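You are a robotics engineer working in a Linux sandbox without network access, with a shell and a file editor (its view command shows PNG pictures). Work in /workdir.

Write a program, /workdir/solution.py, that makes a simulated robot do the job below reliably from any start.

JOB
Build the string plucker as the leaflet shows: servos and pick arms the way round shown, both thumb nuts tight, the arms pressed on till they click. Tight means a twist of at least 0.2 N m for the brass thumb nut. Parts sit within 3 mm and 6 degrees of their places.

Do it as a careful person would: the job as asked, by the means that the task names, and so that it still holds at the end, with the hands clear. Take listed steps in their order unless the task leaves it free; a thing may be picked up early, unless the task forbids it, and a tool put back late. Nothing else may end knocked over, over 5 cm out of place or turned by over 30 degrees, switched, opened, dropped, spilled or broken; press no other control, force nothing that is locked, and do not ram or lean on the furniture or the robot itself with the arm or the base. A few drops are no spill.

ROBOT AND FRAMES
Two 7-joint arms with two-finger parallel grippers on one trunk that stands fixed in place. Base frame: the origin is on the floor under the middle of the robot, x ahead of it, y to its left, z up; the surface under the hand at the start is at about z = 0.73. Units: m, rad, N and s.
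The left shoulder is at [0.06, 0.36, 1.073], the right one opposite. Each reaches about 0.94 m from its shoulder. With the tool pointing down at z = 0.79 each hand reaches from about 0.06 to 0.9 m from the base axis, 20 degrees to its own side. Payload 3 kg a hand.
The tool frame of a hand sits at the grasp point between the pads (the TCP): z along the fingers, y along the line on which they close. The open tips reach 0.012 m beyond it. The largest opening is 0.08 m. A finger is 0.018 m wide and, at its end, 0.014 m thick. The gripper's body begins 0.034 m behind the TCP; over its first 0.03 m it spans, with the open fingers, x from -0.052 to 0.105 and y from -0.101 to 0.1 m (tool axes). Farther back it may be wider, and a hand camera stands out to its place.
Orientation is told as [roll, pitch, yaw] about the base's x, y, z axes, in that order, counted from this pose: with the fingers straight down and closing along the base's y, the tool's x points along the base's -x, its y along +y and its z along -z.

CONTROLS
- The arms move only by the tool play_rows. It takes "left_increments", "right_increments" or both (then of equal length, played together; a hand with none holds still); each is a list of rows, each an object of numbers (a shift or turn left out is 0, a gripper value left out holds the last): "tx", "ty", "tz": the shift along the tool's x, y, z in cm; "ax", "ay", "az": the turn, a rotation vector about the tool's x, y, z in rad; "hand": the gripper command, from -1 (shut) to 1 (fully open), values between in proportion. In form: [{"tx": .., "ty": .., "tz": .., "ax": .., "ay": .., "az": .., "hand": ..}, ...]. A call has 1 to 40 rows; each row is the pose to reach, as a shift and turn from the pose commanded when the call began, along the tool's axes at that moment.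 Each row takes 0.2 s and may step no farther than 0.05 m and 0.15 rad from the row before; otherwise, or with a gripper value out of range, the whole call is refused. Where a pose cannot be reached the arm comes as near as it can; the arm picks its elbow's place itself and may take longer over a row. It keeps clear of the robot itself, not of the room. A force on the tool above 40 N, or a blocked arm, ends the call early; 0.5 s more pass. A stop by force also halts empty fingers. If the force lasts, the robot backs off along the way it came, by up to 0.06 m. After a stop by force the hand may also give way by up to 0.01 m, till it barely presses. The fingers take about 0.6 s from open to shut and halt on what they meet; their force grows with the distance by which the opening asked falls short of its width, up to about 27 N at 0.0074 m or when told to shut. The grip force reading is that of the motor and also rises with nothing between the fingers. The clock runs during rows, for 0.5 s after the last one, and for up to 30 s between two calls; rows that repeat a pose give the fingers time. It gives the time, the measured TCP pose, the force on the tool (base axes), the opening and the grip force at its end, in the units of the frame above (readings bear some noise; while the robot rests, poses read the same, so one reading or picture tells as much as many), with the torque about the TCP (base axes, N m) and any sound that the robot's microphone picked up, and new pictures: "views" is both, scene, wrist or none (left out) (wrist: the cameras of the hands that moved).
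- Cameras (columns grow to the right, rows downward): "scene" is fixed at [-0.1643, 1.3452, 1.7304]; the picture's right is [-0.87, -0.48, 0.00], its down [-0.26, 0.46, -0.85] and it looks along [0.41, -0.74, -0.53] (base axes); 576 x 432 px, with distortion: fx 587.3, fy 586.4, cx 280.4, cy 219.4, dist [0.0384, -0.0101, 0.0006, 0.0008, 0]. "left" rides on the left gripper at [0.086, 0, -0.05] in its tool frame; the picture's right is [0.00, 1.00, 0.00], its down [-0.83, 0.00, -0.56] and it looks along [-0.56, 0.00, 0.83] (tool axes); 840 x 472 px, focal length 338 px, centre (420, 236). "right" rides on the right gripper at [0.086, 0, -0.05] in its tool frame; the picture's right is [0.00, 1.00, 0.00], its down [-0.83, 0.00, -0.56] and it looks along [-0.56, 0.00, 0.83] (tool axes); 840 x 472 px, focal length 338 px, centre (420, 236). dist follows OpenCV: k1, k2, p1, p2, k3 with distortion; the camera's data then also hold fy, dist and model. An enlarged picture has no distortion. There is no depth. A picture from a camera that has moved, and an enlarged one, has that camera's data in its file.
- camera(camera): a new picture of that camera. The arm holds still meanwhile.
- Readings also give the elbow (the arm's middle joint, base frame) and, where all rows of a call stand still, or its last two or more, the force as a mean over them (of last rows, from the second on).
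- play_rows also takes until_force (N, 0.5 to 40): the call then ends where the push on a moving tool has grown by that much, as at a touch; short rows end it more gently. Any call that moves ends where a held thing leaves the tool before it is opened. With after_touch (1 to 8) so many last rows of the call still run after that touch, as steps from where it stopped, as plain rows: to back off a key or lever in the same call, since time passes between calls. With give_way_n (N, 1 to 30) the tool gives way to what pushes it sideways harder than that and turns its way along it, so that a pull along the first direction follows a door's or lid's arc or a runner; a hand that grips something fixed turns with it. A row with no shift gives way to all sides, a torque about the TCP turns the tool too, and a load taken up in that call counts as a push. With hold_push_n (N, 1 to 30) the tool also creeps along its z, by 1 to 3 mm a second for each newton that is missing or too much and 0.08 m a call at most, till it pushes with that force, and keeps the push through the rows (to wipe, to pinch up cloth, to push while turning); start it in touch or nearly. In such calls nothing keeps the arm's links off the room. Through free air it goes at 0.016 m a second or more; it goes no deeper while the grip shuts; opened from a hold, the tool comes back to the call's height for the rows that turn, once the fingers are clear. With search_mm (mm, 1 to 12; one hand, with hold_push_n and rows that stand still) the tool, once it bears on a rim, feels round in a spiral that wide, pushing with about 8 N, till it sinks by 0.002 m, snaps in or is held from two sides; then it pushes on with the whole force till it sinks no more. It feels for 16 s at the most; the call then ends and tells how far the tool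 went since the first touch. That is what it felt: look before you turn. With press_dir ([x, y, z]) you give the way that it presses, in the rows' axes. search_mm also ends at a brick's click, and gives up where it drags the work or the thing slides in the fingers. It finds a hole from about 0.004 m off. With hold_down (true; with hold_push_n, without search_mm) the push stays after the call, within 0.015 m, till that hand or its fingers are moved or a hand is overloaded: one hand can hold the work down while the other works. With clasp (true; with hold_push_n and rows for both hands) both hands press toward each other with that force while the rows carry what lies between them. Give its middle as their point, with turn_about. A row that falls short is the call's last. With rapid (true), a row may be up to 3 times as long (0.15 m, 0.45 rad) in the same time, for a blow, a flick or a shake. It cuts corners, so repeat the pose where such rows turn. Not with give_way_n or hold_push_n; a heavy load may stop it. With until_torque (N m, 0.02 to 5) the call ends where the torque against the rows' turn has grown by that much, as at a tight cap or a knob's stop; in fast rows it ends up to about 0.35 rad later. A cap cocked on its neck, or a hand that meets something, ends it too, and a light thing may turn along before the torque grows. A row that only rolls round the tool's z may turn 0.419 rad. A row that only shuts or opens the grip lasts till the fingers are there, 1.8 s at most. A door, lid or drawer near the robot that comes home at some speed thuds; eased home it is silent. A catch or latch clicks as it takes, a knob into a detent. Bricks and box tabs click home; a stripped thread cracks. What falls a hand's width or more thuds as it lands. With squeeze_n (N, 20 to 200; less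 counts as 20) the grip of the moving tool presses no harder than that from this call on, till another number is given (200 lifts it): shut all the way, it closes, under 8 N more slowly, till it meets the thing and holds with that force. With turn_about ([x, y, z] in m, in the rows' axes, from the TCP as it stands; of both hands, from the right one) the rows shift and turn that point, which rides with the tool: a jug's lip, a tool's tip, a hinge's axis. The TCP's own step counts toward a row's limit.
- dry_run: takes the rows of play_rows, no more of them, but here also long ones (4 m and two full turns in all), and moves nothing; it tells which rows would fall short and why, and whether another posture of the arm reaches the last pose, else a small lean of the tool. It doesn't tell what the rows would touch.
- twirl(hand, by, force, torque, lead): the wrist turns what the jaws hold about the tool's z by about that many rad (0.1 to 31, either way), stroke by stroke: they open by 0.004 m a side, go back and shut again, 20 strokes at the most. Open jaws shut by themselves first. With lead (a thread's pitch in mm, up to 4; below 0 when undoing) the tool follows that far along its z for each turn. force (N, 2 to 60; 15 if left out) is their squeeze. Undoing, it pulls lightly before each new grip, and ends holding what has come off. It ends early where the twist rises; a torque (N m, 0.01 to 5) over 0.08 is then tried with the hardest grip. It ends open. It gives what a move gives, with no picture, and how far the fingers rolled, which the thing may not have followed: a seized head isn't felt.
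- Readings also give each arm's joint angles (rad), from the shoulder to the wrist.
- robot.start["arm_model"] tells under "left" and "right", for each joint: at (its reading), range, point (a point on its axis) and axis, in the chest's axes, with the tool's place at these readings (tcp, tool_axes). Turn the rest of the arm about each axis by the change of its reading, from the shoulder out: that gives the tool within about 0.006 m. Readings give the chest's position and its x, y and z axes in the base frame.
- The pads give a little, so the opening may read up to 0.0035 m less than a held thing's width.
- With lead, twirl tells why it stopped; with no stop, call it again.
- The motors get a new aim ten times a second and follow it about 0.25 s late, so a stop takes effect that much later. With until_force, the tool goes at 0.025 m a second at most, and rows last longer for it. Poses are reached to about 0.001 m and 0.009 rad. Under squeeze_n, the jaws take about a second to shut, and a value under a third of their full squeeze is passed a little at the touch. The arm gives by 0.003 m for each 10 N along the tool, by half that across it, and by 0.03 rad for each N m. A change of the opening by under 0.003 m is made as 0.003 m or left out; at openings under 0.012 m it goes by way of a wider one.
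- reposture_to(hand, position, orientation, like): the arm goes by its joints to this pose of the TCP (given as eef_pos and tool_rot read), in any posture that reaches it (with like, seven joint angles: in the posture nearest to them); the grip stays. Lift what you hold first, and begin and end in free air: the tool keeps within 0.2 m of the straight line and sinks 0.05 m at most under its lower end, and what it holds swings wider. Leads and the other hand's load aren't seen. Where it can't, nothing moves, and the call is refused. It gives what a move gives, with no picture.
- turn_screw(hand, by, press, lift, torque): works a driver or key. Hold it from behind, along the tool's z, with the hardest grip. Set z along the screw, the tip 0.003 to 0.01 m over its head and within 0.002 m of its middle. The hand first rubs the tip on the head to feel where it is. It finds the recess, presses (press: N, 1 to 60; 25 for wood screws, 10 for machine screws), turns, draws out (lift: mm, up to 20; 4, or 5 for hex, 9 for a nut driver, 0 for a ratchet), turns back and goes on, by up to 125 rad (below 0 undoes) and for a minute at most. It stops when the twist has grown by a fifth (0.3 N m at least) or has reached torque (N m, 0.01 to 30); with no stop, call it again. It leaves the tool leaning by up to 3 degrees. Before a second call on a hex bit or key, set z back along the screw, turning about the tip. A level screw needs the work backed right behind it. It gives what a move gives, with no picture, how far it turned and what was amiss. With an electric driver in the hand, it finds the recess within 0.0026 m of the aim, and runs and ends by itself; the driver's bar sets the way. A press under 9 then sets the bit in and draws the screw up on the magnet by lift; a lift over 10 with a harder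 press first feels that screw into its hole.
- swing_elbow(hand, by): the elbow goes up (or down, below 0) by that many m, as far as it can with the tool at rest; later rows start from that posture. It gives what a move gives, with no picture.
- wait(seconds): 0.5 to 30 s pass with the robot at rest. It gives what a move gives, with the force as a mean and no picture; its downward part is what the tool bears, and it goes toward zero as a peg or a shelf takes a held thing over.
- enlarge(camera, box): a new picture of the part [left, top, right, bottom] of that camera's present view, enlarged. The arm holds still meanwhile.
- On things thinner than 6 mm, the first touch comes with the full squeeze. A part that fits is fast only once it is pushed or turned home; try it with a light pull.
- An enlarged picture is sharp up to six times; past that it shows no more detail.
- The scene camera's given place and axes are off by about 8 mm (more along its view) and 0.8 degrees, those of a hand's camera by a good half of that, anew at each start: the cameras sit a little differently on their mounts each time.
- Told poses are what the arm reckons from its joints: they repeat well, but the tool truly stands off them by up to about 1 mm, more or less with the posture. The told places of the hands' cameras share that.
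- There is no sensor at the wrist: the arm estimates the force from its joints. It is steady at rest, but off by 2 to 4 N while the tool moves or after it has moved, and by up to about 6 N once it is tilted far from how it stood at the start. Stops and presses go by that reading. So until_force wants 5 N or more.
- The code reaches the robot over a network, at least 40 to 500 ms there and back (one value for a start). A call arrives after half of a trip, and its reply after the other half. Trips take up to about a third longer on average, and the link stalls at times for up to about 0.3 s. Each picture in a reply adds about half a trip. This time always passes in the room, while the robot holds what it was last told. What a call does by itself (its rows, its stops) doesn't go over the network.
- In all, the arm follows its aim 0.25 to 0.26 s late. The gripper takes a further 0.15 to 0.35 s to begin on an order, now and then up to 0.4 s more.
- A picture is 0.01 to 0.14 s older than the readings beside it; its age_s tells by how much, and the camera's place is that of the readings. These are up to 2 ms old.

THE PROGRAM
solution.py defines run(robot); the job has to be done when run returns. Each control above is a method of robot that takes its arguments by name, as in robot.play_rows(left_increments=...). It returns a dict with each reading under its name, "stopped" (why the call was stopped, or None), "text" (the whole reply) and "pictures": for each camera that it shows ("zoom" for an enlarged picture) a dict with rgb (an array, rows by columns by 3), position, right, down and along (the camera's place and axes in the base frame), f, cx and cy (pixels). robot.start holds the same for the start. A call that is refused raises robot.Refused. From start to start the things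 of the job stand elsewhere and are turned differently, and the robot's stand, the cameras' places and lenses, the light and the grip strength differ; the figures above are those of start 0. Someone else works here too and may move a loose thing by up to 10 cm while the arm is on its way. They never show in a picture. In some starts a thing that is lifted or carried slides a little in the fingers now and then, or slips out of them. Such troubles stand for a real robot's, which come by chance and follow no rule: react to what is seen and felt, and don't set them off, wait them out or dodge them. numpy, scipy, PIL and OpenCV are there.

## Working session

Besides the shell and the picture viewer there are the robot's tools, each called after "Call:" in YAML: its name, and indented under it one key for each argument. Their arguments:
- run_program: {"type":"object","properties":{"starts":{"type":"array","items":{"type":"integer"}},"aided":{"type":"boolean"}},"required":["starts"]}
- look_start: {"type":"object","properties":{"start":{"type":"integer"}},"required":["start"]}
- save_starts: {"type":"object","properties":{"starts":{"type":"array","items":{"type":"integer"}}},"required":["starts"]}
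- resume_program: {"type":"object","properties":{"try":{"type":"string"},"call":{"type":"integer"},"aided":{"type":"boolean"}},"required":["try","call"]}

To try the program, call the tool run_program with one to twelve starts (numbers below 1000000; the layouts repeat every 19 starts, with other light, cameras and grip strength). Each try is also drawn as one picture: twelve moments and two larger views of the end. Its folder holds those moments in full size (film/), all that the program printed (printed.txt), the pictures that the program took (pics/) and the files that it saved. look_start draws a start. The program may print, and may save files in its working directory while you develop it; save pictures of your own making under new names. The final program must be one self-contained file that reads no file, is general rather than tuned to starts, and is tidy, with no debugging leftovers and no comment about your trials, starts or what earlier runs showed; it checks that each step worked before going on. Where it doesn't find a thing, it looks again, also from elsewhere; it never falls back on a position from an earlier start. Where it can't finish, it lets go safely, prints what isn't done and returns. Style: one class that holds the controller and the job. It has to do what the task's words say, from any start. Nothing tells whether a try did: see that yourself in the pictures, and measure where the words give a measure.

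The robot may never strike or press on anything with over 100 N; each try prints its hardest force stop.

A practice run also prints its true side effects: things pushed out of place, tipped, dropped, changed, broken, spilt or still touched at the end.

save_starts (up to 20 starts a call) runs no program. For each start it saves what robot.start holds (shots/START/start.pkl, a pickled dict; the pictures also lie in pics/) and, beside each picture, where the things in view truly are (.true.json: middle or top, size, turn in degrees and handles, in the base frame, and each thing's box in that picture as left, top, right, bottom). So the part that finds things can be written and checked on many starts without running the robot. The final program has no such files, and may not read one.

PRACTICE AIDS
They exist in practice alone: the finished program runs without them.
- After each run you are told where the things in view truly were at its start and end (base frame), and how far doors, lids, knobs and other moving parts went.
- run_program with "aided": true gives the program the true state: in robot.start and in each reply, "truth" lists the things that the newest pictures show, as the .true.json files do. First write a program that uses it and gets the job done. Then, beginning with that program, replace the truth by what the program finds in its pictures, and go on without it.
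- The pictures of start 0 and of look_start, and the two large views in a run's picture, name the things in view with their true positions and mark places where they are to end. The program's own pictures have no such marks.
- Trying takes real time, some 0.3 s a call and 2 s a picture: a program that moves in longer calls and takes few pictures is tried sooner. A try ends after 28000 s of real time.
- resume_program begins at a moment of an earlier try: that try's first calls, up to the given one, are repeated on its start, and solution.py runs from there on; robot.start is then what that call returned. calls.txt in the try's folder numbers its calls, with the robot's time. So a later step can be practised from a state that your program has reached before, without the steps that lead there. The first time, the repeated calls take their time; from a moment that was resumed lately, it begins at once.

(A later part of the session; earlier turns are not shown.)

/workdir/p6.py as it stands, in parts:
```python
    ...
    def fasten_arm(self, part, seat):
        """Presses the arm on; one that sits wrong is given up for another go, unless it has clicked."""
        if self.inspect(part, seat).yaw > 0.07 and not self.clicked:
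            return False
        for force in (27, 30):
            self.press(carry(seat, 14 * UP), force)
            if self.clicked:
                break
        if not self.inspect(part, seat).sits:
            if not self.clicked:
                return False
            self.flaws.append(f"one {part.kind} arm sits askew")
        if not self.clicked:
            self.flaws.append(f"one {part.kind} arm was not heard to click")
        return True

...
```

View /workdir/v/a.png

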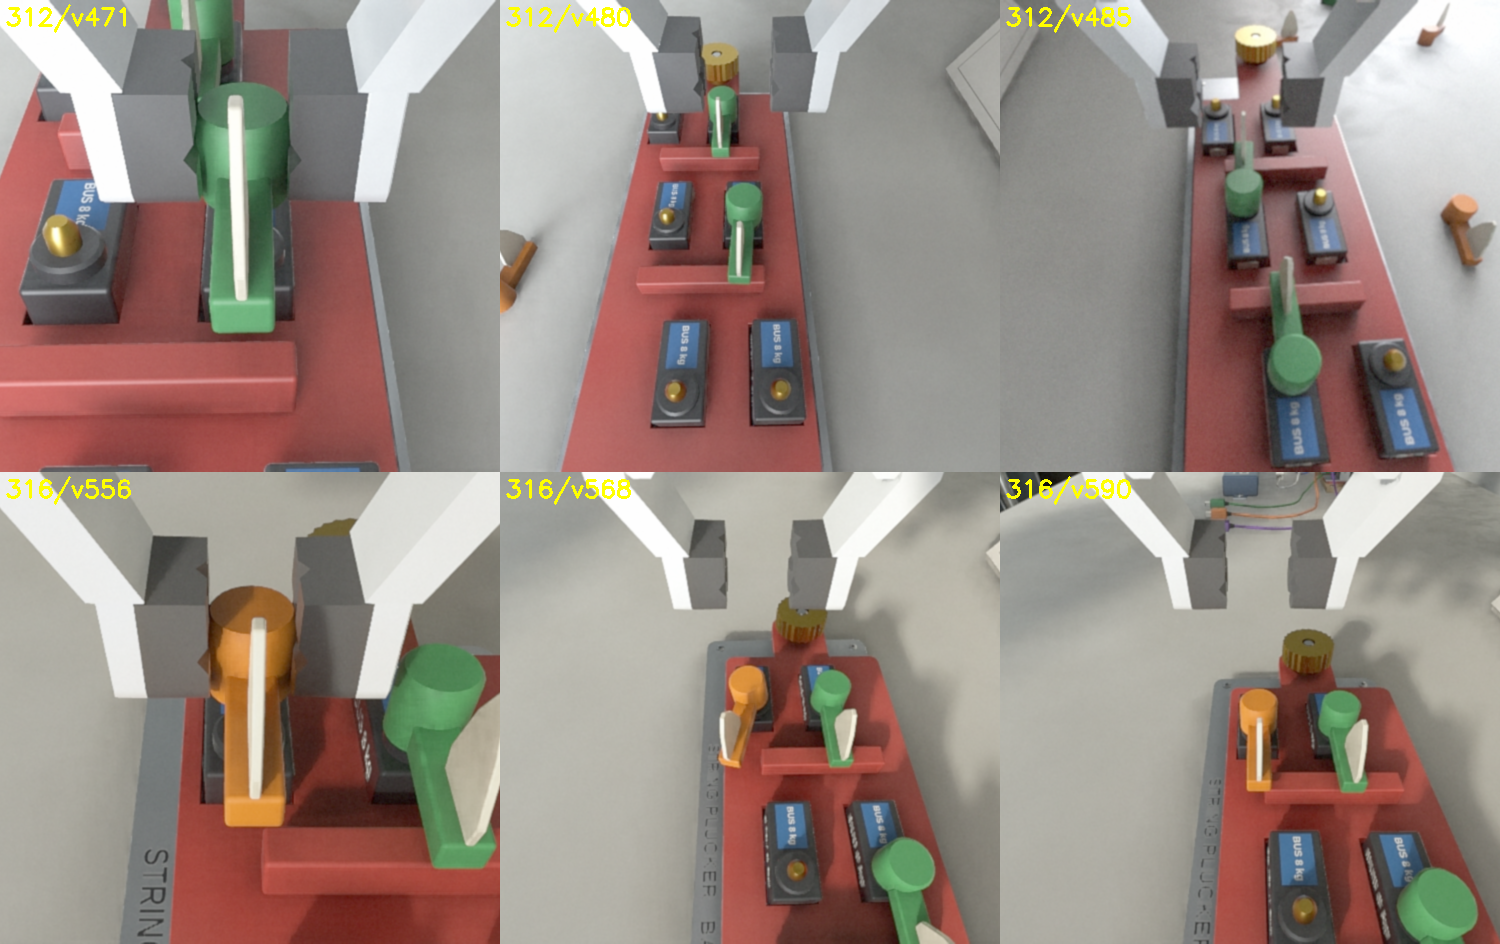

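```bash
cd /workdir && cat solution.py && ls runs | tail -2 && sed -n '182,188p' runs/039_start310/calls.txt | tr '\n' ';'
```

```text
def run(robot):
    print({k: v for k, v in robot.start.items() if 'stop' in k or k == 'time_s'})
    robot.wait(seconds=0.5)
040_start317
040_start318
182 395.0 s play_rows;183 400.2 s play_rows;184 401.5 s play_rows;185 402.9 s play_rows;186 403.8 s play_rows;187 411.8 s play_rows;188 414.7 s play_rows;
```

Call:
resume_program:
  try: "039_start310"
  call: 185

```text
start 310: the program ran to its end; ended at 404 s after 1 calls; force stops 1, the hardest at 40 N; side effects: none; picture: runs/041_start310/film.png
truly, at the start (base frame, m): plucker frame middle [0.521, -0.033, 0.753], turned -34.0 degrees; clamp plate middle [0.763, -0.05, 0.737], turned -96.0 degrees; mini servo middle [0.787, 0.138, 0.749], turned 119.0 degrees; mini servo middle [0.657, 0.142, 0.749], turned -145.0 degrees; mini servo middle [0.868, 0.226, 0.749], turned 76.0 degrees; mini servo middle [0.696, 0.217, 0.749], turned 173.0 degrees; mini servo middle [0.514, 0.203, 0.749], turned -160.0 degrees; mini servo middle [0.418, 0.204, 0.749], turned 127.0 degrees; pick arm middle [0.691, -0.238, 0.743], turned 43.0 degrees; pick arm middle [0.611, -0.188, 0.743], turned 21.0 degrees; pick arm middle [0.454, -0.345, 0.743], turned -156.0 degrees; pick arm middle [0.49, -0.211, 0.743], turned 74.0 degrees; pick arm middle [0.54, -0.367, 0.743], turned 66.0 degrees; pick arm middle [0.739, -0.315, 0.743], turned 85.0 degrees; brass thumb nut middle [0.627, 0.196, 0.737], turned 139.0 degrees; brass thumb nut middle [0.632, -0.381, 0.737], turned 6.0 degrees
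truly, at the end (base frame, m): plucker frame middle [0.521, -0.033, 0.753], turned -34.0 degrees; clamp plate middle [0.522, -0.03, 0.764], turned -33.0 degrees; mini servo middle [0.459, 0.018, 0.758], turned -34.0 degrees; mini servo middle [0.581, -0.037, 0.758], turned -33.0 degrees; mini servo middle [0.563, -0.064, 0.758], turned -34.0 degrees; mini servo middle [0.442, -0.008, 0.758], turned -33.0 degrees; mini servo middle [0.503, -0.036, 0.758], turned -33.0 degrees; mini servo middle [0.52, -0.01, 0.758], turned -34.0 degrees; pick arm middle [0.691, -0.238, 0.743], turned 43.0 degrees; pick arm middle [0.611, -0.188, 0.743], turned 21.0 degrees; pick arm middle [0.454, -0.345, 0.743], turned -156.0 degrees; pick arm middle [0.49, -0.211, 0.743], turned 74.0 degrees; pick arm middle [0.739, -0.315, 0.743], turned 85.0 degrees; brass thumb nut middle [0.627, 0.196, 0.737], turned 139.0 degrees; purple lead middle [0.721, 0.522, 0.76]; orange plug middle [0.575, 0.466, 0.735], turned 90.0 degrees
{'stopped': None, 'time_s': 402.9, 'stops so far': '1, the hardest at 40 N'}
```

Call:
resume_program:
  try: "039_start311"
  call: 180

```text
start 311: the program ran to its end; ended at 376 s after 1 calls; force stops 0; side effects: none; picture: runs/042_start311/film.png
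truly, at the start (base frame, m): plucker frame middle [0.496, 0.098, 0.753], turned -168.0 degrees; clamp plate middle [0.742, 0.094, 0.737], turned -90.0 degrees; mini servo middle [0.635, 0.22, 0.749], turned 14.0 degrees; mini servo middle [0.627, 0.32, 0.749], turned 145.0 degrees; mini servo middle [0.454, 0.286, 0.749], turned 144.0 degrees; mini servo middle [0.512, 0.356, 0.749], turned -175.0 degrees; mini servo middle [0.797, 0.332, 0.749], turned 4.0 degrees; mini servo middle [0.683, 0.474, 0.749], turned 140.0 degrees; pick arm middle [0.656, -0.162, 0.743], turned 14.0 degrees; pick arm middle [0.579, -0.314, 0.743], turned 84.0 degrees; pick arm middle [0.627, -0.099, 0.743], turned -22.0 degrees; pick arm middle [0.587, -0.217, 0.743], turned 57.0 degrees; pick arm middle [0.604, -0.044, 0.743], turned 154.0 degrees; pick arm middle [0.743, -0.136, 0.743], turned 91.0 degrees; brass thumb nut middle [0.594, 0.268, 0.737], turned 98.0 degrees; brass thumb nut middle [0.699, -0.21, 0.737], turned -103.0 degrees
truly, at the end (base frame, m): plucker frame middle [0.496, 0.098, 0.753], turned -168.0 degrees; clamp plate middle [0.497, 0.095, 0.764], turned -168.0 degrees; mini servo middle [0.444, 0.089, 0.758], turned -168.0 degrees; mini servo middle [0.451, 0.059, 0.758], turned -168.0 degrees; mini servo middle [0.576, 0.107, 0.758], turned -168.0 degrees; mini servo middle [0.514, 0.083, 0.758], turned -168.0 degrees; mini servo middle [0.507, 0.113, 0.758], turned -168.0 degrees; mini servo middle [0.57, 0.137, 0.758], turned -168.0 degrees; pick arm middle [0.656, -0.162, 0.743], turned 14.0 degrees; pick arm middle [0.579, -0.314, 0.743], turned 84.0 degrees; pick arm middle [0.627, -0.099, 0.743], turned -22.0 degrees; pick arm middle [0.587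, -0.217, 0.743], turned 57.0 degrees; pick arm middle [0.604, -0.044, 0.743], turned 154.0 degrees; pick arm middle [0.743, -0.136, 0.743], turned 91.0 degrees; brass thumb nut middle [0.594, 0.268, 0.737], turned 98.0 degrees; brass thumb nut middle [0.699, -0.21, 0.737], turned -103.0 degrees
{'stopped': None, 'time_s': 374.4}
```

Call:
resume_program:
  try: "039_start310"
  call: 176

```text
start 310: the program ran to its end; ended at 374 s after 1 calls; force stops 0; side effects: pl clamp is still touched; picture: runs/043_start310/film.png
truly, at the start (base frame, m): plucker frame middle [0.521, -0.033, 0.753], turned -34.0 degrees; clamp plate middle [0.763, -0.05, 0.737], turned -96.0 degrees; mini servo middle [0.787, 0.138, 0.749], turned 119.0 degrees; mini servo middle [0.657, 0.142, 0.749], turned -145.0 degrees; mini servo middle [0.868, 0.226, 0.749], turned 76.0 degrees; mini servo middle [0.696, 0.217, 0.749], turned 173.0 degrees; mini servo middle [0.514, 0.203, 0.749], turned -160.0 degrees; mini servo middle [0.418, 0.204, 0.749], turned 127.0 degrees; pick arm middle [0.691, -0.238, 0.743], turned 43.0 degrees; pick arm middle [0.611, -0.188, 0.743], turned 21.0 degrees; pick arm middle [0.454, -0.345, 0.743], turned -156.0 degrees; pick arm middle [0.49, -0.211, 0.743], turned 74.0 degrees; pick arm middle [0.54, -0.367, 0.743], turned 66.0 degrees; pick arm middle [0.739, -0.315, 0.743], turned 85.0 degrees; brass thumb nut middle [0.627, 0.196, 0.737], turned 139.0 degrees; brass thumb nut middle [0.632, -0.381, 0.737], turned 6.0 degrees
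truly, at the end (base frame, m): plucker frame middle [0.521, -0.033, 0.753], turned -34.0 degrees; clamp plate middle [0.523, -0.032, 0.785], turned -34.0 degrees; mini servo middle [0.46, 0.018, 0.758], turned -34.0 degrees; mini servo middle [0.581, -0.039, 0.758], turned -34.0 degrees; mini servo middle [0.563, -0.065, 0.758], turned -35.0 degrees; mini servo middle [0.442, -0.008, 0.758], turned -34.0 degrees; mini servo middle [0.502, -0.036, 0.758], turned -34.0 degrees; mini servo middle [0.52, -0.01, 0.758], turned -34.0 degrees; pick arm middle [0.691, -0.238, 0.743], turned 43.0 degrees; pick arm middle [0.611, -0.188, 0.743], turned 21.0 degrees; pick arm middle [0.454, -0.345, 0.743], turned -156.0 degrees; pick arm middle [0.49, -0.211, 0.743], turned 74.0 degrees; pick arm middle [0.739, -0.315, 0.743], turned 85.0 degrees; brass thumb nut middle [0.627, 0.196, 0.737], turned 139.0 degrees; purple lead middle [0.721, 0.522, 0.76]; orange plug middle [0.575, 0.466, 0.735], turned 90.0 degrees
{'stopped': None, 'time_s': 372.9}
```

Call:
resume_program:
  try: "039_start311"
  call: 482

```text
start 311: the program ran to its end; ended at 1222 s after 1 calls; force stops 1, the hardest at 40 N; side effects: pl arm4 is still touched; picture: runs/044_start311/film.png
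truly, at the start (base frame, m): plucker frame middle [0.496, 0.098, 0.753], turned -168.0 degrees; clamp plate middle [0.742, 0.094, 0.737], turned -90.0 degrees; mini servo middle [0.635, 0.22, 0.749], turned 14.0 degrees; mini servo middle [0.627, 0.32, 0.749], turned 145.0 degrees; mini servo middle [0.454, 0.286, 0.749], turned 144.0 degrees; mini servo middle [0.512, 0.356, 0.749], turned -175.0 degrees; mini servo middle [0.797, 0.332, 0.749], turned 4.0 degrees; mini servo middle [0.683, 0.474, 0.749], turned 140.0 degrees; pick arm middle [0.656, -0.162, 0.743], turned 14.0 degrees; pick arm middle [0.579, -0.314, 0.743], turned 84.0 degrees; pick arm middle [0.627, -0.099, 0.743], turned -22.0 degrees; pick arm middle [0.587, -0.217, 0.743], turned 57.0 degrees; pick arm middle [0.604, -0.044, 0.743], turned 154.0 degrees; pick arm middle [0.743, -0.136, 0.743], turned 91.0 degrees; brass thumb nut middle [0.594, 0.268, 0.737], turned 98.0 degrees; brass thumb nut middle [0.699, -0.21, 0.737], turned -103.0 degrees
truly, at the end (base frame, m): plucker frame middle [0.496, 0.098, 0.753], turned -168.0 degrees; clamp plate middle [0.497, 0.096, 0.764], turned -168.0 degrees; mini servo middle [0.445, 0.091, 0.758], turned -168.0 degrees; mini servo middle [0.451, 0.06, 0.758], turned -168.0 degrees; mini servo middle [0.576, 0.107, 0.758], turned -169.0 degrees; mini servo middle [0.514, 0.083, 0.758], turned -168.0 degrees; mini servo middle [0.507, 0.114, 0.758], turned -168.0 degrees; mini servo middle [0.57, 0.138, 0.758], turned -168.0 degrees; pick arm middle [0.656, -0.162, 0.743], turned 14.0 degrees; pick arm middle [0.579, -0.314, 0.743], turned 84.0 degrees; pick arm middle [0.627, -0.099, 0.743], turned -22.0 degrees; pick arm middle [0.587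, -0.217, 0.743], turned 57.0 degrees; pick arm middle [0.557, 0.103, 0.791], turned -168.0 degrees; pick arm middle [0.743, -0.136, 0.743], turned 91.0 degrees; brass thumb nut middle [0.62, 0.121, 0.769], turned 76.0 degrees; brass thumb nut middle [0.373, 0.07, 0.769], turned 34.0 degrees
{'stopped': None, 'time_s': 1220.5, 'stops so far': '1, the hardest at 40 N'}
```

```bash
cd /workdir; grep -h 'force on the tool\|blocked\|overload' runs/0*/log.txt | grep -v 'as much as' | cut -c1-130 | head -20; python - <<'E'
import numpy as np
L=[l.split() for l in open('runs/039_start311/calls.txt') if l[0].isdigit()]
t=np.array([float(l[1]) for l in L]); d=np.diff(t,prepend=0)
line=''
for l,x in zip(L,d):
    if int(l[0])>478:
        if l[3]=='enlarge': print(line); line=l[0]+': '
        line+='%.1f '%x
print(line)
E
```

```text
   #432 play_rows stopped in row 9 (right hand): the arm was blocked (forearm on something outside); the commanded pose is now t {
!! #432 choose the right hand was held up: stopped in row 9 (right hand): the arm was blocked (forearm on something outside); the 
!! #432 mount_part the right hand was held up: stopped in row 9 (right hand): the arm was blocked (forearm on something outside); 
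   #435 play_rows stopped in row 2 (right hand): the arm was blocked (forearm on something outside); the commanded pose is now t {
!! #435 choose the right hand was held up: stopped in row 2 (right hand): the arm was blocked (forearm on something outside); the 
!! #435 mount_part the right hand was held up: stopped in row 2 (right hand): the arm was blocked (forearm on something outside); 
   #438 play_rows stopped in row 2 (right hand): the arm was blocked (forearm on something outside); the commanded pose is now t {
!! #438 choose the right hand was held up: stopped in row 2 (right hand): the arm was blocked (forearm on something outside); the 
!! #438 mount_part the right hand was held up: stopped in row 2 (right hand): the arm was blocked (forearm on something outside); 
   #441 play_rows stopped in row 3 (right hand): the arm was blocked; the commanded pose is now the measured one {'the right forea
RuntimeError: the right hand was held up: stopped in row 3 (right hand): the arm was blocked; the commanded pose is now the measur
   #173 play_rows stopped in row 4 (right hand): the force on the tool passed its limit at 40 N (the readings are from after the {
   #426 play_rows stopped in row 2 (right hand): the force on the tool passed its limit at 40 N (the readings are from after the {
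   #434 play_rows stopped in row 5 (right hand): the force on the tool passed its limit at 40 N (the readings are from after the {
   #444 play_rows stopped in row 1 (right hand): the force on the tool passed its limit at 40 N (the readings are from after the {
   #259 play_rows stopped in row 5 (left hand): the force on the tool passed its limit at 40 N (the readings are from after the  {
   #566 play_rows stopped in row 1 (right hand): the force on the tool passed its limit at 42 N (the readings are from after the {
   #575 play_rows stopped in row 3 (right hand): the force on the tool passed its limit at 40 N (the readings are from after the {
   #570 play_rows stopped in row 2 (right hand): the force on the tool passed its limit at 40 N (the readings are from after the {
   #212 play_rows stopped in row 4 (right hand): the force on the tool passed its limit at 40 N (the readings are from after the {
1.0 0.9 1.0 0.9 1.5 1.3 13.5 1.6 1.5 0.9 3.4 1.6 0.9 1.0 0.9 3.1 1.3 1.0 1.0 0.9 6.3 2.9 1.0 1.5 2.9 1.6 1.5 5.8 0.9 2.7 1.0 
510: 0.2 2.0 1.0 1.8 1.5 1.6 0.9 3.9 1.1 1.6 0.9 1.0 3.1 1.2 0.9 1.0 0.9 7.2 0.9 1.5 3.0 1.7 1.4 4.5 1.0 2.6 0.9 
537: 0.3 2.0 1.0 0.9 1.0 0.9 1.6 1.6 1.5 1.0 3.4 1.5 0.9 3.2 1.1 1.0 0.9 0.9 11.3 4.6 1.0 1.4 2.9 1.0 0.9 1.6 1.4 7.7 1.0 2.4 1.0 
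568: 0.2 2.2 1.0 0.9 1.0 0.9 1.7 1.3 1.7 1.0 3.4 1.5 1.0 3.1 1.3 0.9 1.0 1.0 9.9 4.0 0.9 1.4 2.9 1.6 1.3 6.3 0.9 2.9 0.9 
597: 0.2 2.3 0.9 1.0 0.9 1.0 1.6 1.6 1.6 0.9 3.5 1.4 0.9 1.0 0.9 3.2 1.1 0.9 1.0 0.9 10.2 0.9 1.2 0.9 3.0 1.5 1.4 8.9 0.9 2.8 1.0 
628: 0.2 2.3 0.9 1.0 1.0 1.0 1.7 1.7 1.6 0.9 3.9 2.0 0.9 3.2 1.1 1.0 0.9 0.9 10.4 2.2 
```

```bash
cd /workdir && sed -i 's/if self.inspect(part, seat).yaw > 0.07 and not self.clicked:/if self.inspect(part, seat).yaw > 0.05 and not self.clicked:/' p6.py && cat p[1-9].py > solution.py && diff solution.py final_039.py; python lint.py; md5sum solution.py
```

```text
1412c1412
<         if self.inspect(part, seat).yaw > 0.05 and not self.clicked:
---
>         if self.inspect(part, seat).yaw > 0.07 and not self.clicked:
1562 lines 82369 chars
unused __init__
unused in free_spots {'self'}
c3a411d0e2c06da2b32f81296e49d001  solution.py
```

Call:
run_program:
  starts: [319,320,321,322,323,324,325,326,327,328,329,330]

```text
start 319: the program ran to its end; ended at 1675 s after 612 calls; force stops 0; side effects: none; picture: runs/045_start319/film.png
truly, at the start (base frame, m): plucker frame middle [0.741, 0.024, 0.753], turned -92.0 degrees; clamp plate middle [0.859, -0.015, 0.737], turned -86.0 degrees; mini servo middle [0.451, 0.153, 0.749], turned 102.0 degrees; mini servo middle [0.637, 0.122, 0.749], turned 137.0 degrees; mini servo middle [0.583, -0.035, 0.749], turned -71.0 degrees; mini servo middle [0.624, 0.262, 0.749], turned 5.0 degrees; mini servo middle [0.845, 0.235, 0.749], turned 84.0 degrees; mini servo middle [0.79, 0.221, 0.749], turned 80.0 degrees; pick arm middle [0.645, -0.026, 0.743], turned 57.0 degrees; pick arm middle [0.553, -0.169, 0.743], turned 61.0 degrees; pick arm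 middle [0.82, -0.292, 0.743], turned 95.0 degrees; pick arm middle [0.896, -0.255, 0.743], turned -1.0 degrees; pick arm middle [0.579, 0.144, 0.743], turned -49.0 degrees; pick arm middle [0.728, -0.253, 0.743], turned -55.0 degrees; brass thumb nut middle [0.689, 0.23, 0.737], turned -103.0 degrees; brass thumb nut middle [0.793, -0.227, 0.737], turned 139.0 degrees
truly, at the end (base frame, m): plucker frame middle [0.738, 0.022, 0.753], turned -93.0 degrees; clamp plate middle [0.741, 0.022, 0.764], turned -93.0 degrees; mini servo middle [0.758, 0.035, 0.758], turned -93.0 degrees; mini servo middle [0.726, 0.037, 0.758], turned -93.0 degrees; mini servo middle [0.765, -0.031, 0.758], turned -93.0 degrees; mini servo middle [0.751, 0.102, 0.758], turned -93.0 degrees; mini servo middle [0.733, -0.03, 0.758], turned -93.0 degrees; mini servo middle [0.719, 0.103, 0.758], turned -93.0 degrees; pick arm middle [0.718, 0.083, 0.785], turned -93.0 degrees; pick arm middle [0.733, -0.05, 0.785], turned -92.0 degrees; pick arm middle [0.725, 0.017, 0.785], turned -93.0 degrees; pick arm middle [0.764, -0.051, 0.785], turned -92.0 degrees; pick arm middle [0.749, 0.082, 0.785], turned -93.0 degrees; pick arm middle [0.757, 0.015, 0.785], turned -92.0 degrees; brass thumb nut middle [0.748, 0.148, 0.769], turned 61.0 degrees; brass thumb nut middle [0.735, -0.104, 0.769], turned -14.0 degrees
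The plucker is built.

start 320: the program ran to its end; ended at 1772 s after 683 calls; force stops 0; side effects: none; picture: runs/045_start320/film.png
truly, at the start (base frame, m): plucker frame middle [0.63, -0.056, 0.753], turned 91.0 degrees; clamp plate middle [0.757, -0.113, 0.737], turned -91.0 degrees; mini servo middle [0.669, 0.24, 0.749], turned 140.0 degrees; mini servo middle [0.581, 0.204, 0.749], turned 130.0 degrees; mini servo middle [0.745, 0.196, 0.749], turned 159.0 degrees; mini servo middle [0.643, 0.331, 0.749], turned -87.0 degrees; mini servo middle [0.587, 0.145, 0.749], turned -39.0 degrees; mini servo middle [0.705, 0.306, 0.749], turned -101.0 degrees; pick arm middle [0.675, -0.329, 0.743], turned 6.0 degrees; pick arm middle [0.606, -0.267, 0.743], turned -122.0 degrees; pick arm middle [0.517, 0.034, 0.743], turned -102.0 degrees; pick arm middle [0.539, -0.355, 0.743], turned -97.0 degrees; pick arm middle [0.461, -0.096, 0.743], turned -163.0 degrees; pick arm middle [0.531, -0.064, 0.743], turned -178.0 degrees; brass thumb nut middle [0.743, 0.127, 0.737], turned -1.0 degrees; brass thumb nut middle [0.798, -0.346, 0.737], turned -148.0 degrees
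truly, at the end (base frame, m): plucker frame middle [0.63, -0.056, 0.753], turned 91.0 degrees; clamp plate middle [0.628, -0.057, 0.764], turned 91.0 degrees; mini servo middle [0.612, -0.071, 0.758], turned 91.0 degrees; mini servo middle [0.643, -0.07, 0.758], turned 91.0 degrees; mini servo middle [0.632, -0.004, 0.758], turned 90.0 degrees; mini servo middle [0.623, -0.137, 0.758], turned 91.0 degrees; mini servo middle [0.655, -0.136, 0.758], turned 91.0 degrees; mini servo middle [0.601, -0.005, 0.758], turned 91.0 degrees; pick arm middle [0.654, -0.116, 0.785], turned 91.0 degrees; pick arm middle [0.632, 0.016, 0.785], turned 91.0 degrees; pick arm middle [0.643, -0.05, 0.785], turned 91.0 degrees; pick arm middle [0.601, 0.015, 0.785], turned 91.0 degrees; pick arm middle [0.623, -0.116, 0.785], turned 91.0 degrees; pick arm middle [0.612, -0.051, 0.785], turned 91.0 degrees; brass thumb nut middle [0.626, 0.069, 0.769], turned -16.0 degrees; brass thumb nut middle [0.628, -0.182, 0.769], turned 141.0 degrees
Setback: the left hand was held up: stopped in row 1 (left hand): the held thing left the tool; the commanded pose is now the measured one.
The plucker is built.

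start 321: the program ran to its end; ended at 1474 s after 606 calls; force stops 0; side effects: none; picture: runs/045_start321/film.png
truly, at the start (base frame, m): plucker frame middle [0.717, 0.132, 0.753], turned -91.0 degrees; clamp plate middle [0.825, 0.11, 0.737], turned -90.0 degrees; mini servo middle [0.57, 0.141, 0.749], turned 116.0 degrees; mini servo middle [0.809, 0.401, 0.749], turned 172.0 degrees; mini servo middle [0.706, 0.453, 0.749], turned 175.0 degrees; mini servo middle [0.79, 0.339, 0.749], turned 123.0 degrees; mini servo middle [0.554, 0.305, 0.749], turned 104.0 degrees; mini servo middle [0.509, 0.37, 0.749], turned 166.0 degrees; pick arm middle [0.619, 0.177, 0.743], turned 91.0 degrees; pick arm middle [0.782, -0.079, 0.743], turned 65.0 degrees; pick arm middle [0.691, -0.061, 0.743], turned -145.0 degrees; pick arm middle [0.602, 0.016, 0.743], turned 38.0 degrees; pick arm middle [0.665, -0.15, 0.743], turned -127.0 degrees; pick arm middle [0.593, -0.104, 0.743], turned 157.0 degrees; brass thumb nut middle [0.503, 0.077, 0.737], turned -62.0 degrees; brass thumb nut middle [0.667, -0.278, 0.737], turned 0.0 degrees
truly, at the end (base frame, m): plucker frame middle [0.717, 0.132, 0.753], turned -91.0 degrees; clamp plate middle [0.72, 0.132, 0.764], turned -91.0 degrees; mini servo middle [0.714, 0.08, 0.758], turned -91.0 degrees; mini servo middle [0.736, 0.145, 0.758], turned -91.0 degrees; mini servo middle [0.727, 0.212, 0.758], turned -91.0 degrees; mini servo middle [0.745, 0.079, 0.758], turned -91.0 degrees; mini servo middle [0.705, 0.146, 0.758], turned -91.0 degrees; mini servo middle [0.696, 0.213, 0.758], turned -91.0 degrees; pick arm middle [0.713, 0.06, 0.785], turned -91.0 degrees; pick arm middle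 [0.704, 0.126, 0.785], turned -92.0 degrees; pick arm middle [0.696, 0.192, 0.785], turned -91.0 degrees; pick arm middle [0.727, 0.192, 0.785], turned -91.0 degrees; pick arm middle [0.745, 0.059, 0.785], turned -91.0 degrees; pick arm middle [0.736, 0.125, 0.785], turned -91.0 degrees; brass thumb nut middle [0.723, 0.258, 0.769], turned 174.0 degrees; brass thumb nut middle [0.717, 0.006, 0.769], turned 159.0 degrees
The plucker is built.

start 322: the program ran to its end; ended at 1466 s after 675 calls; force stops 0; side effects: none; picture: runs/045_start322/film.png
truly, at the start (base frame, m): plucker frame middle [0.555, -0.108, 0.753], turned 177.0 degrees; clamp plate middle [0.775, -0.04, 0.737], turned -90.0 degrees; mini servo middle [0.452, 0.015, 0.749], turned -7.0 degrees; mini servo middle [0.745, 0.282, 0.749], turned -45.0 degrees; mini servo middle [0.584, 0.062, 0.749], turned 139.0 degrees; mini servo middle [0.636, 0.376, 0.749], turned 171.0 degrees; mini servo middle [0.714, 0.222, 0.749], turned 7.0 degrees; mini servo middle [0.588, 0.012, 0.749], turned -15.0 degrees; pick arm middle [0.746, -0.26, 0.743], turned 117.0 degrees; pick arm middle [0.69, 0.027, 0.743], turned 7.0 degrees; pick arm middle [0.534, -0.204, 0.743], turned 36.0 degrees; pick arm middle [0.612, -0.279, 0.743], turned -28.0 degrees; pick arm middle [0.803, -0.287, 0.743], turned 117.0 degrees; pick arm middle [0.683, -0.283, 0.743], turned 52.0 degrees; brass thumb nut middle [0.375, 0.081, 0.737], turned 76.0 degrees; brass thumb nut middle [0.595, -0.228, 0.737], turned -127.0 degrees
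truly, at the end (base frame, m): plucker frame middle [0.557, -0.107, 0.753], turned 176.0 degrees; clamp plate middle [0.557, -0.109, 0.764], turned 176.0 degrees; mini servo middle [0.505, -0.101, 0.758], turned 176.0 degrees; mini servo middle [0.57, -0.126, 0.758], turned 176.0 degrees; mini servo middle [0.636, -0.12, 0.758], turned 176.0 degrees; mini servo middle [0.503, -0.132, 0.758], turned 176.0 degrees; mini servo middle [0.572, -0.095, 0.758], turned 176.0 degrees; mini servo middle [0.638, -0.089, 0.758], turned 176.0 degrees; pick arm middle [0.552, -0.093, 0.785], turned 176.0 degrees; pick arm middle [0.618, -0.088, 0.785], turned 176.0 degrees; pick arm middle [0.485, -0.099, 0.785], turned 176.0 degrees; pick arm middle [0.616, -0.119, 0.785], turned 177.0 degrees; pick arm middle [0.483, -0.131, 0.785], turned 177.0 degrees; pick arm middle [0.55, -0.125, 0.785], turned 176.0 degrees; brass thumb nut middle [0.431, -0.102, 0.769], turned -150.0 degrees; brass thumb nut middle [0.682, -0.118, 0.769], turned -61.0 degrees
Setback: the right hand was held up: stopped in row 7 (right hand): the held thing left the tool; the commanded pose is now the measured one.
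The plucker is built.

start 323: the program ran to its end; ended at 1442 s after 602 calls; force stops 0; side effects: none; picture: runs/045_start323/film.png
truly, at the start (base frame, m): plucker frame middle [0.645, 0.105, 0.753], turned -83.0 degrees; clamp plate middle [0.775, 0.11, 0.737], turned -90.0 degrees; mini servo middle [0.516, 0.178, 0.749], turned -1.0 degrees; mini servo middle [0.511, 0.398, 0.749], turned 42.0 degrees; mini servo middle [0.439, 0.143, 0.749], turned 69.0 degrees; mini servo middle [0.782, 0.307, 0.749], turned -139.0 degrees; mini servo middle [0.6, 0.351, 0.749], turned 83.0 degrees; mini servo middle [0.678, 0.441, 0.749], turned 127.0 degrees; pick arm middle [0.529, -0.128, 0.743], turned 66.0 degrees; pick arm middle [0.704, -0.117, 0.743], turned 108.0 degrees; pick arm middle [0.61, -0.109, 0.743], turned -137.0 degrees; pick arm middle [0.795, -0.077, 0.743], turned 65.0 degrees; pick arm middle [0.44, 0.074, 0.743], turned 98.0 degrees; pick arm middle [0.781, -0.21, 0.743], turned -73.0 degrees; brass thumb nut middle [0.507, 0.082, 0.737], turned 149.0 degrees; brass thumb nut middle [0.67, -0.273, 0.737], turned -21.0 degrees
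truly, at the end (base frame, m): plucker frame middle [0.645, 0.105, 0.753], turned -83.0 degrees; clamp plate middle [0.647, 0.106, 0.764], turned -83.0 degrees; mini servo middle [0.68, 0.057, 0.758], turned -83.0 degrees; mini servo middle [0.661, 0.121, 0.758], turned -83.0 degrees; mini servo middle [0.63, 0.118, 0.758], turned -83.0 degrees; mini servo middle [0.649, 0.053, 0.758], turned -83.0 degrees; mini servo middle [0.612, 0.182, 0.758], turned -83.0 degrees; mini servo middle [0.643, 0.186, 0.758], turned -83.0 degrees; pick arm middle [0.651, 0.033, 0.785], turned -83.0 degrees; pick arm middle [0.633, 0.098, 0.785], turned -83.0 degrees; pick arm middle [0.614, 0.162, 0.785], turned -83.0 degrees; pick arm middle [0.664, 0.101, 0.785], turned -84.0 degrees; pick arm middle [0.682, 0.036, 0.785], turned -83.0 degrees; pick arm middle [0.645, 0.165, 0.785], turned -83.0 degrees; brass thumb nut middle [0.633, 0.23, 0.769], turned 80.0 degrees; brass thumb nut middle [0.663, -0.02, 0.769], turned -44.0 degrees
The plucker is built.

start 324: the program ran to its end; ended at 1758 s after 837 calls; force stops 0; side effects: none; picture: runs/045_start324/film.png
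truly, at the start (base frame, m): plucker frame middle [0.681, 0.094, 0.753], turned 87.0 degrees; clamp plate middle [0.812, 0.013, 0.737], turned -87.0 degrees; mini servo middle [0.736, 0.327, 0.749], turned -167.0 degrees; mini servo middle [0.513, 0.332, 0.749], turned 132.0 degrees; mini servo middle [0.584, 0.285, 0.749], turned -14.0 degrees; mini servo middle [0.766, 0.255, 0.749], turned -83.0 degrees; mini servo middle [0.486, -0.027, 0.749], turned 81.0 degrees; mini servo middle [0.715, 0.382, 0.749], turned -141.0 degrees; pick arm middle [0.529, -0.116, 0.743], turned -172.0 degrees; pick arm middle [0.438, -0.16, 0.743], turned 123.0 degrees; pick arm middle [0.657, -0.32, 0.743], turned -152.0 degrees; pick arm middle [0.65, -0.188, 0.743], turned 67.0 degrees; pick arm middle [0.641, -0.268, 0.743], turned -88.0 degrees; pick arm middle [0.75, -0.302, 0.743], turned -18.0 degrees; brass thumb nut middle [0.627, -0.11, 0.737], turned 74.0 degrees; brass thumb nut middle [0.771, -0.191, 0.737], turned -149.0 degrees
truly, at the end (base frame, m): plucker frame middle [0.678, 0.092, 0.753], turned 86.0 degrees; clamp plate middle [0.676, 0.091, 0.764], turned 86.0 degrees; mini servo middle [0.665, 0.012, 0.758], turned 86.0 degrees; mini servo middle [0.653, 0.145, 0.758], turned 86.0 degrees; mini servo middle [0.659, 0.079, 0.758], turned 86.0 degrees; mini servo middle [0.696, 0.01, 0.758], turned 86.0 degrees; mini servo middle [0.684, 0.143, 0.758], turned 86.0 degrees; mini servo middle [0.69, 0.077, 0.758], turned 86.0 degrees; pick arm middle [0.698, 0.03, 0.785], turned 86.0 degrees; pick arm middle [0.692, 0.097, 0.785], turned 86.0 degrees; pick arm middle [0.686, 0.163, 0.785], turned 86.0 degrees; pick arm middle [0.666, 0.032, 0.785],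 turned 86.0 degrees; pick arm middle [0.654, 0.165, 0.785], turned 86.0 degrees; pick arm middle [0.66, 0.099, 0.785], turned 85.0 degrees; brass thumb nut middle [0.683, 0.217, 0.769], turned 54.0 degrees; brass thumb nut middle [0.667, -0.034, 0.769], turned 95.0 degrees
Setback: the servo part slipped.
Setback: the left hand was held up: stopped in row 10 (left hand): the held thing left the tool; the commanded pose is now the measured one.
Setback: the left hand was held up: stopped in row 19 (left hand): the held thing left the tool; the commanded pose is now the measured one.
Setback: the right hand was held up: stopped in row 5 (right hand): the held thing left the tool; the commanded pose is now the measured one.
The plucker is built.

start 325: the program ran to its end; ended at 1708 s after 744 calls; force stops 0; side effects: none; picture: runs/045_start325/film.png
truly, at the start (base frame, m): plucker frame middle [0.639, -0.068, 0.753], turned -88.0 degrees; clamp plate middle [0.767, -0.001, 0.737], turned -90.0 degrees; mini servo middle [0.7, 0.227, 0.749], turned -118.0 degrees; mini servo middle [0.617, 0.147, 0.749], turned -72.0 degrees; mini servo middle [0.659, 0.164, 0.749], turned 102.0 degrees; mini servo middle [0.535, 0.108, 0.749], turned 176.0 degrees; mini servo middle [0.499, -0.085, 0.749], turned -90.0 degrees; mini servo middle [0.662, 0.328, 0.749], turned -43.0 degrees; pick arm middle [0.528, -0.194, 0.743], turned 100.0 degrees; pick arm middle [0.444, -0.303, 0.743], turned -141.0 degrees; pick arm middle [0.496, -0.015, 0.743], turned 135.0 degrees; pick arm middle [0.651, -0.324, 0.743], turned -103.0 degrees; pick arm middle [0.516, -0.138, 0.743], turned 167.0 degrees; pick arm middle [0.803, -0.176, 0.743], turned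 97.0 degrees; brass thumb nut middle [0.601, 0.212, 0.737], turned 90.0 degrees; brass thumb nut middle [0.502, -0.33, 0.737], turned 164.0 degrees
truly, at the end (base frame, m): plucker frame middle [0.638, -0.068, 0.753], turned -89.0 degrees; clamp plate middle [0.641, -0.068, 0.764], turned -89.0 degrees; mini servo middle [0.613, 0.011, 0.758], turned -88.0 degrees; mini servo middle [0.637, -0.12, 0.758], turned -89.0 degrees; mini servo middle [0.645, 0.012, 0.758], turned -89.0 degrees; mini servo middle [0.669, -0.119, 0.758], turned -89.0 degrees; mini servo middle [0.657, -0.054, 0.758], turned -89.0 degrees; mini servo middle [0.625, -0.055, 0.758], turned -89.0 degrees; pick arm middle [0.638, -0.14, 0.785], turned -88.0 degrees; pick arm middle [0.626, -0.075, 0.785], turned -89.0 degrees; pick arm middle [0.614, -0.009, 0.785], turned -88.0 degrees; pick arm middle [0.645, -0.008, 0.785], turned -89.0 degrees; pick arm middle [0.657, -0.074, 0.785], turned -89.0 degrees; pick arm middle [0.669, -0.139, 0.785], turned -89.0 degrees; brass thumb nut middle [0.639, 0.058, 0.769], turned -160.0 degrees; brass thumb nut middle [0.644, -0.194, 0.769], turned 85.0 degrees
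The plucker is built.

start 326: the program ran to its end; ended at 1459 s after 616 calls; force stops 0; side effects: none; picture: runs/045_start326/film.png
truly, at the start (base frame, m): plucker frame middle [0.666, 0.094, 0.753], turned 0.0 degrees; clamp plate middle [0.871, 0.09, 0.737], turned -91.0 degrees; mini servo middle [0.568, 0.267, 0.749], turned -15.0 degrees; mini servo middle [0.753, 0.289, 0.749], turned -144.0 degrees; mini servo middle [0.778, 0.218, 0.749], turned 66.0 degrees; mini servo middle [0.923, 0.367, 0.749], turned 149.0 degrees; mini servo middle [0.75, 0.386, 0.749], turned -133.0 degrees; mini servo middle [0.63, 0.248, 0.749], turned 132.0 degrees; pick arm middle [0.64, -0.104, 0.743], turned 72.0 degrees; pick arm middle [0.585, -0.145, 0.743], turned 17.0 degrees; pick arm middle [0.534, 0.005, 0.743], turned 40.0 degrees; pick arm middle [0.692, -0.096, 0.743], turned -143.0 degrees; pick arm middle [0.783, -0.102, 0.743], turned 180.0 degrees; pick arm middle [0.858, -0.302, 0.743], turned 86.0 degrees; brass thumb nut middle [0.831, 0.271, 0.737], turned -113.0 degrees; brass thumb nut middle [0.731, -0.022, 0.737], turned 37.0 degrees
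truly, at the end (base frame, m): plucker frame middle [0.665, 0.093, 0.753], turned 0.0 degrees; clamp plate middle [0.665, 0.095, 0.764], turned 0.0 degrees; mini servo middle [0.717, 0.121, 0.758], turned -1.0 degrees; mini servo middle [0.651, 0.08, 0.758], turned 0.0 degrees; mini servo middle [0.585, 0.101, 0.758], turned 0.0 degrees; mini servo middle [0.585, 0.069, 0.758], turned 0.0 degrees; mini servo middle [0.717, 0.09, 0.758], turned 0.0 degrees; mini servo middle [0.651, 0.111, 0.758], turned 0.0 degrees; pick arm middle [0.738, 0.09, 0.785], turned -1.0 degrees; pick arm middle [0.672, 0.08, 0.785], turned 0.0 degrees; pick arm middle [0.605, 0.069, 0.785], turned 0.0 degrees; pick arm middle [0.605, 0.101, 0.785], turned -1.0 degrees; pick arm middle [0.672, 0.111, 0.785], turned -1.0 degrees; pick arm middle [0.737, 0.121, 0.785], turned 0.0 degrees; brass thumb nut middle [0.791, 0.095, 0.769], turned -53.0 degrees; brass thumb nut middle [0.539, 0.096, 0.769], turned -9.0 degrees
The plucker is built.

start 327: the program ran to its end; ended at 1510 s after 606 calls; force stops 0; side effects: none; picture: runs/045_start327/film.png
truly, at the start (base frame, m): plucker frame middle [0.684, 0.005, 0.753], turned 85.0 degrees; clamp plate middle [0.821, 0.01, 0.737], turned -93.0 degrees; mini servo middle [0.701, 0.227, 0.749], turned -172.0 degrees; mini servo middle [0.538, -0.045, 0.749], turned 172.0 degrees; mini servo middle [0.491, 0.132, 0.749], turned 50.0 degrees; mini servo middle [0.787, 0.206, 0.749], turned -34.0 degrees; mini servo middle [0.59, 0.204, 0.749], turned -148.0 degrees; mini servo middle [0.566, 0.282, 0.749], turned 42.0 degrees; pick arm middle [0.779, -0.243, 0.743], turned -26.0 degrees; pick arm middle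 [0.823, -0.18, 0.743], turned 121.0 degrees; pick arm middle [0.69, -0.31, 0.743], turned -122.0 degrees; pick arm middle [0.632, -0.205, 0.743], turned 23.0 degrees; pick arm middle [0.502, -0.149, 0.743], turned 142.0 degrees; pick arm middle [0.664, -0.381, 0.743], turned 19.0 degrees; brass thumb nut middle [0.803, 0.306, 0.737], turned 94.0 degrees; brass thumb nut middle [0.563, -0.125, 0.737], turned -47.0 degrees
truly, at the end (base frame, m): plucker frame middle [0.684, 0.005, 0.753], turned 84.0 degrees; clamp plate middle [0.682, 0.005, 0.764], turned 84.0 degrees; mini servo middle [0.664, -0.007, 0.758], turned 84.0 degrees; mini servo middle [0.668, -0.074, 0.758], turned 84.0 degrees; mini servo middle [0.7, -0.077, 0.758], turned 84.0 degrees; mini servo middle [0.696, -0.01, 0.758], turned 84.0 degrees; mini servo middle [0.66, 0.06, 0.758], turned 84.0 degrees; mini servo middle [0.692, 0.056, 0.758], turned 84.0 degrees; pick arm middle [0.702, -0.057, 0.785], turned 85.0 degrees; pick arm middle [0.698, 0.01, 0.785], turned 84.0 degrees; pick arm middle [0.694, 0.076, 0.785], turned 84.0 degrees; pick arm middle [0.666, 0.013, 0.785], turned 84.0 degrees; pick arm middle [0.67, -0.054, 0.785], turned 84.0 degrees; pick arm middle [0.662, 0.08, 0.785], turned 85.0 degrees; brass thumb nut middle [0.693, 0.131, 0.769], turned -66.0 degrees; brass thumb nut middle [0.669, -0.12, 0.769], turned -129.0 degrees
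The plucker is built.

start 328: the program ran to its end; ended at 1584 s after 731 calls; force stops 0; side effects: none; picture: runs/045_start328/film.png
truly, at the start (base frame, m): plucker frame middle [0.739, -0.12, 0.753], turned -96.0 degrees; clamp plate middle [0.873, 0.035, 0.737], turned -89.0 degrees; mini servo middle [0.563, 0.017, 0.749], turned -70.0 degrees; mini servo middle [0.85, 0.243, 0.749], turned 61.0 degrees; mini servo middle [0.641, 0.295, 0.749], turned 104.0 degrees; mini servo middle [0.798, 0.391, 0.749], turned 36.0 degrees; mini servo middle [0.639, 0.169, 0.749], turned 30.0 degrees; mini servo middle [0.771, 0.253, 0.749], turned 60.0 degrees; pick arm middle [0.762, 0.161, 0.743], turned -160.0 degrees; pick arm middle [0.602, -0.083, 0.743], turned 148.0 degrees; pick arm middle [0.601, -0.204, 0.743], turned -47.0 degrees; pick arm middle [0.842, -0.262, 0.743], turned 77.0 degrees; pick arm middle [0.929, -0.205, 0.743], turned 92.0 degrees; pick arm middle [0.731, 0.077, 0.743], turned -10.0 degrees; brass thumb nut middle [0.707, 0.44, 0.737], turned 92.0 degrees; brass thumb nut middle [0.664, 0.094, 0.737], turned 151.0 degrees
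truly, at the end (base frame, m): plucker frame middle [0.738, -0.119, 0.753], turned -96.0 degrees; clamp plate middle [0.741, -0.119, 0.764], turned -96.0 degrees; mini servo middle [0.755, -0.04, 0.758], turned -96.0 degrees; mini servo middle [0.731, -0.17, 0.758], turned -96.0 degrees; mini servo middle [0.724, -0.036, 0.758], turned -96.0 degrees; mini servo middle [0.727, -0.103, 0.758], turned -96.0 degrees; mini servo middle [0.758, -0.106, 0.758], turned -96.0 degrees; mini servo middle [0.762, -0.173, 0.758], turned -96.0 degrees; pick arm middle [0.728, -0.19, 0.785], turned -96.0 degrees; pick arm middle [0.721, -0.057, 0.785], turned -96.0 degrees; pick arm middle [0.725, -0.123, 0.785], turned -96.0 degrees; pick arm middle [0.756, -0.127, 0.785], turned -96.0 degrees; pick arm middle [0.76, -0.193, 0.785], turned -96.0 degrees; pick arm middle [0.753, -0.06, 0.785], turned -96.0 degrees; brass thumb nut middle [0.755, 0.006, 0.769], turned -161.0 degrees; brass thumb nut middle [0.728, -0.245, 0.769], turned 9.0 degrees
Setback: the servo part slipped.
The plucker is built.

start 329: the program ran to its end; ended at 1432 s after 590 calls; force stops 0; side effects: none; picture: runs/045_start329/film.png
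truly, at the start (base frame, m): plucker frame middle [0.521, -0.033, 0.753], turned -34.0 degrees; clamp plate middle [0.763, -0.05, 0.737], turned -96.0 degrees; mini servo middle [0.787, 0.138, 0.749], turned 119.0 degrees; mini servo middle [0.657, 0.142, 0.749], turned -145.0 degrees; mini servo middle [0.868, 0.226, 0.749], turned 76.0 degrees; mini servo middle [0.696, 0.217, 0.749], turned 173.0 degrees; mini servo middle [0.514, 0.203, 0.749], turned -160.0 degrees; mini servo middle [0.418, 0.204, 0.749], turned 127.0 degrees; pick arm middle [0.691, -0.238, 0.743], turned 43.0 degrees; pick arm middle [0.611, -0.188, 0.743], turned 21.0 degrees; pick arm middle [0.454, -0.345, 0.743], turned -156.0 degrees; pick arm middle [0.49, -0.211, 0.743], turned 74.0 degrees; pick arm middle [0.54, -0.367, 0.743], turned 66.0 degrees; pick arm middle [0.739, -0.315, 0.743], turned 85.0 degrees; brass thumb nut middle [0.627, 0.196, 0.737], turned 139.0 degrees; brass thumb nut middle [0.632, -0.381, 0.737], turned 6.0 degrees
truly, at the end (base frame, m): plucker frame middle [0.516, -0.032, 0.753], turned -35.0 degrees; clamp plate middle [0.517, -0.03, 0.764], turned -35.0 degrees; mini servo middle [0.515, -0.009, 0.758], turned -35.0 degrees; mini servo middle [0.497, -0.035, 0.758], turned -35.0 degrees; mini servo middle [0.557, -0.064, 0.758], turned -35.0 degrees; mini servo middle [0.437, -0.006, 0.758], turned -35.0 degrees; mini servo middle [0.575, -0.038, 0.758], turned -35.0 degrees; mini servo middle [0.455, 0.02, 0.758], turned -35.0 degrees; pick arm middle [0.453, -0.017, 0.785], turned -35.0 degrees; pick arm middle [0.514, -0.046, 0.785], turned -35.0 degrees; pick arm middle [0.574, -0.075, 0.785], turned -35.0 degrees; pick arm middle [0.532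, -0.02, 0.785], turned -35.0 degrees; pick arm middle [0.592, -0.049, 0.785], turned -34.0 degrees; pick arm middle [0.471, 0.009, 0.785], turned -35.0 degrees; brass thumb nut middle [0.414, 0.042, 0.769], turned -64.0 degrees; brass thumb nut middle [0.621, -0.102, 0.769], turned -89.0 degrees
The plucker is built.

start 330: the program ran to its end; ended at 1421 s after 659 calls; force stops 0; side effects: none; picture: runs/045_start330/film.png
truly, at the start (base frame, m): plucker frame middle [0.496, 0.098, 0.753], turned -168.0 degrees; clamp plate middle [0.742, 0.094, 0.737], turned -90.0 degrees; mini servo middle [0.635, 0.22, 0.749], turned 14.0 degrees; mini servo middle [0.627, 0.32, 0.749], turned 145.0 degrees; mini servo middle [0.454, 0.286, 0.749], turned 144.0 degrees; mini servo middle [0.512, 0.356, 0.749], turned -175.0 degrees; mini servo middle [0.797, 0.332, 0.749], turned 4.0 degrees; mini servo middle [0.683, 0.474, 0.749], turned 140.0 degrees; pick arm middle [0.656, -0.162, 0.743], turned 14.0 degrees; pick arm middle [0.579, -0.314, 0.743], turned 84.0 degrees; pick arm middle [0.627, -0.099, 0.743], turned -22.0 degrees; pick arm middle [0.587, -0.217, 0.743], turned 57.0 degrees; pick arm middle [0.604, -0.044, 0.743], turned 154.0 degrees; pick arm middle [0.743, -0.136, 0.743], turned 91.0 degrees; brass thumb nut middle [0.594, 0.268, 0.737], turned 98.0 degrees; brass thumb nut middle [0.699, -0.21, 0.737], turned -103.0 degrees
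truly, at the end (base frame, m): plucker frame middle [0.496, 0.099, 0.753], turned -168.0 degrees; clamp plate middle [0.497, 0.097, 0.764], turned -168.0 degrees; mini servo middle [0.445, 0.091, 0.758], turned -168.0 degrees; mini servo middle [0.451, 0.061, 0.758], turned -168.0 degrees; mini servo middle [0.575, 0.108, 0.758], turned -168.0 degrees; mini servo middle [0.569, 0.139, 0.758], turned -168.0 degrees; mini servo middle [0.507, 0.115, 0.758], turned -168.0 degrees; mini servo middle [0.514, 0.085, 0.758], turned -168.0 degrees; pick arm middle [0.425, 0.087, 0.785], turned -167.0 degrees; pick arm middle [0.487, 0.111, 0.785], turned -169.0 degrees; pick arm middle [0.55, 0.135, 0.785], turned -168.0 degrees; pick arm middle [0.494, 0.081, 0.785], turned -169.0 degrees; pick arm middle [0.556, 0.104, 0.785], turned -168.0 degrees; pick arm middle [0.431, 0.056, 0.785], turned -168.0 degrees; brass thumb nut middle [0.62, 0.123, 0.769], turned 69.0 degrees; brass thumb nut middle [0.373, 0.07, 0.769], turned -69.0 degrees
Setback: the left hand was held up: stopped in row 7 (left hand): the held thing left the tool; the commanded pose is now the measured one.
The plucker is built.
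```

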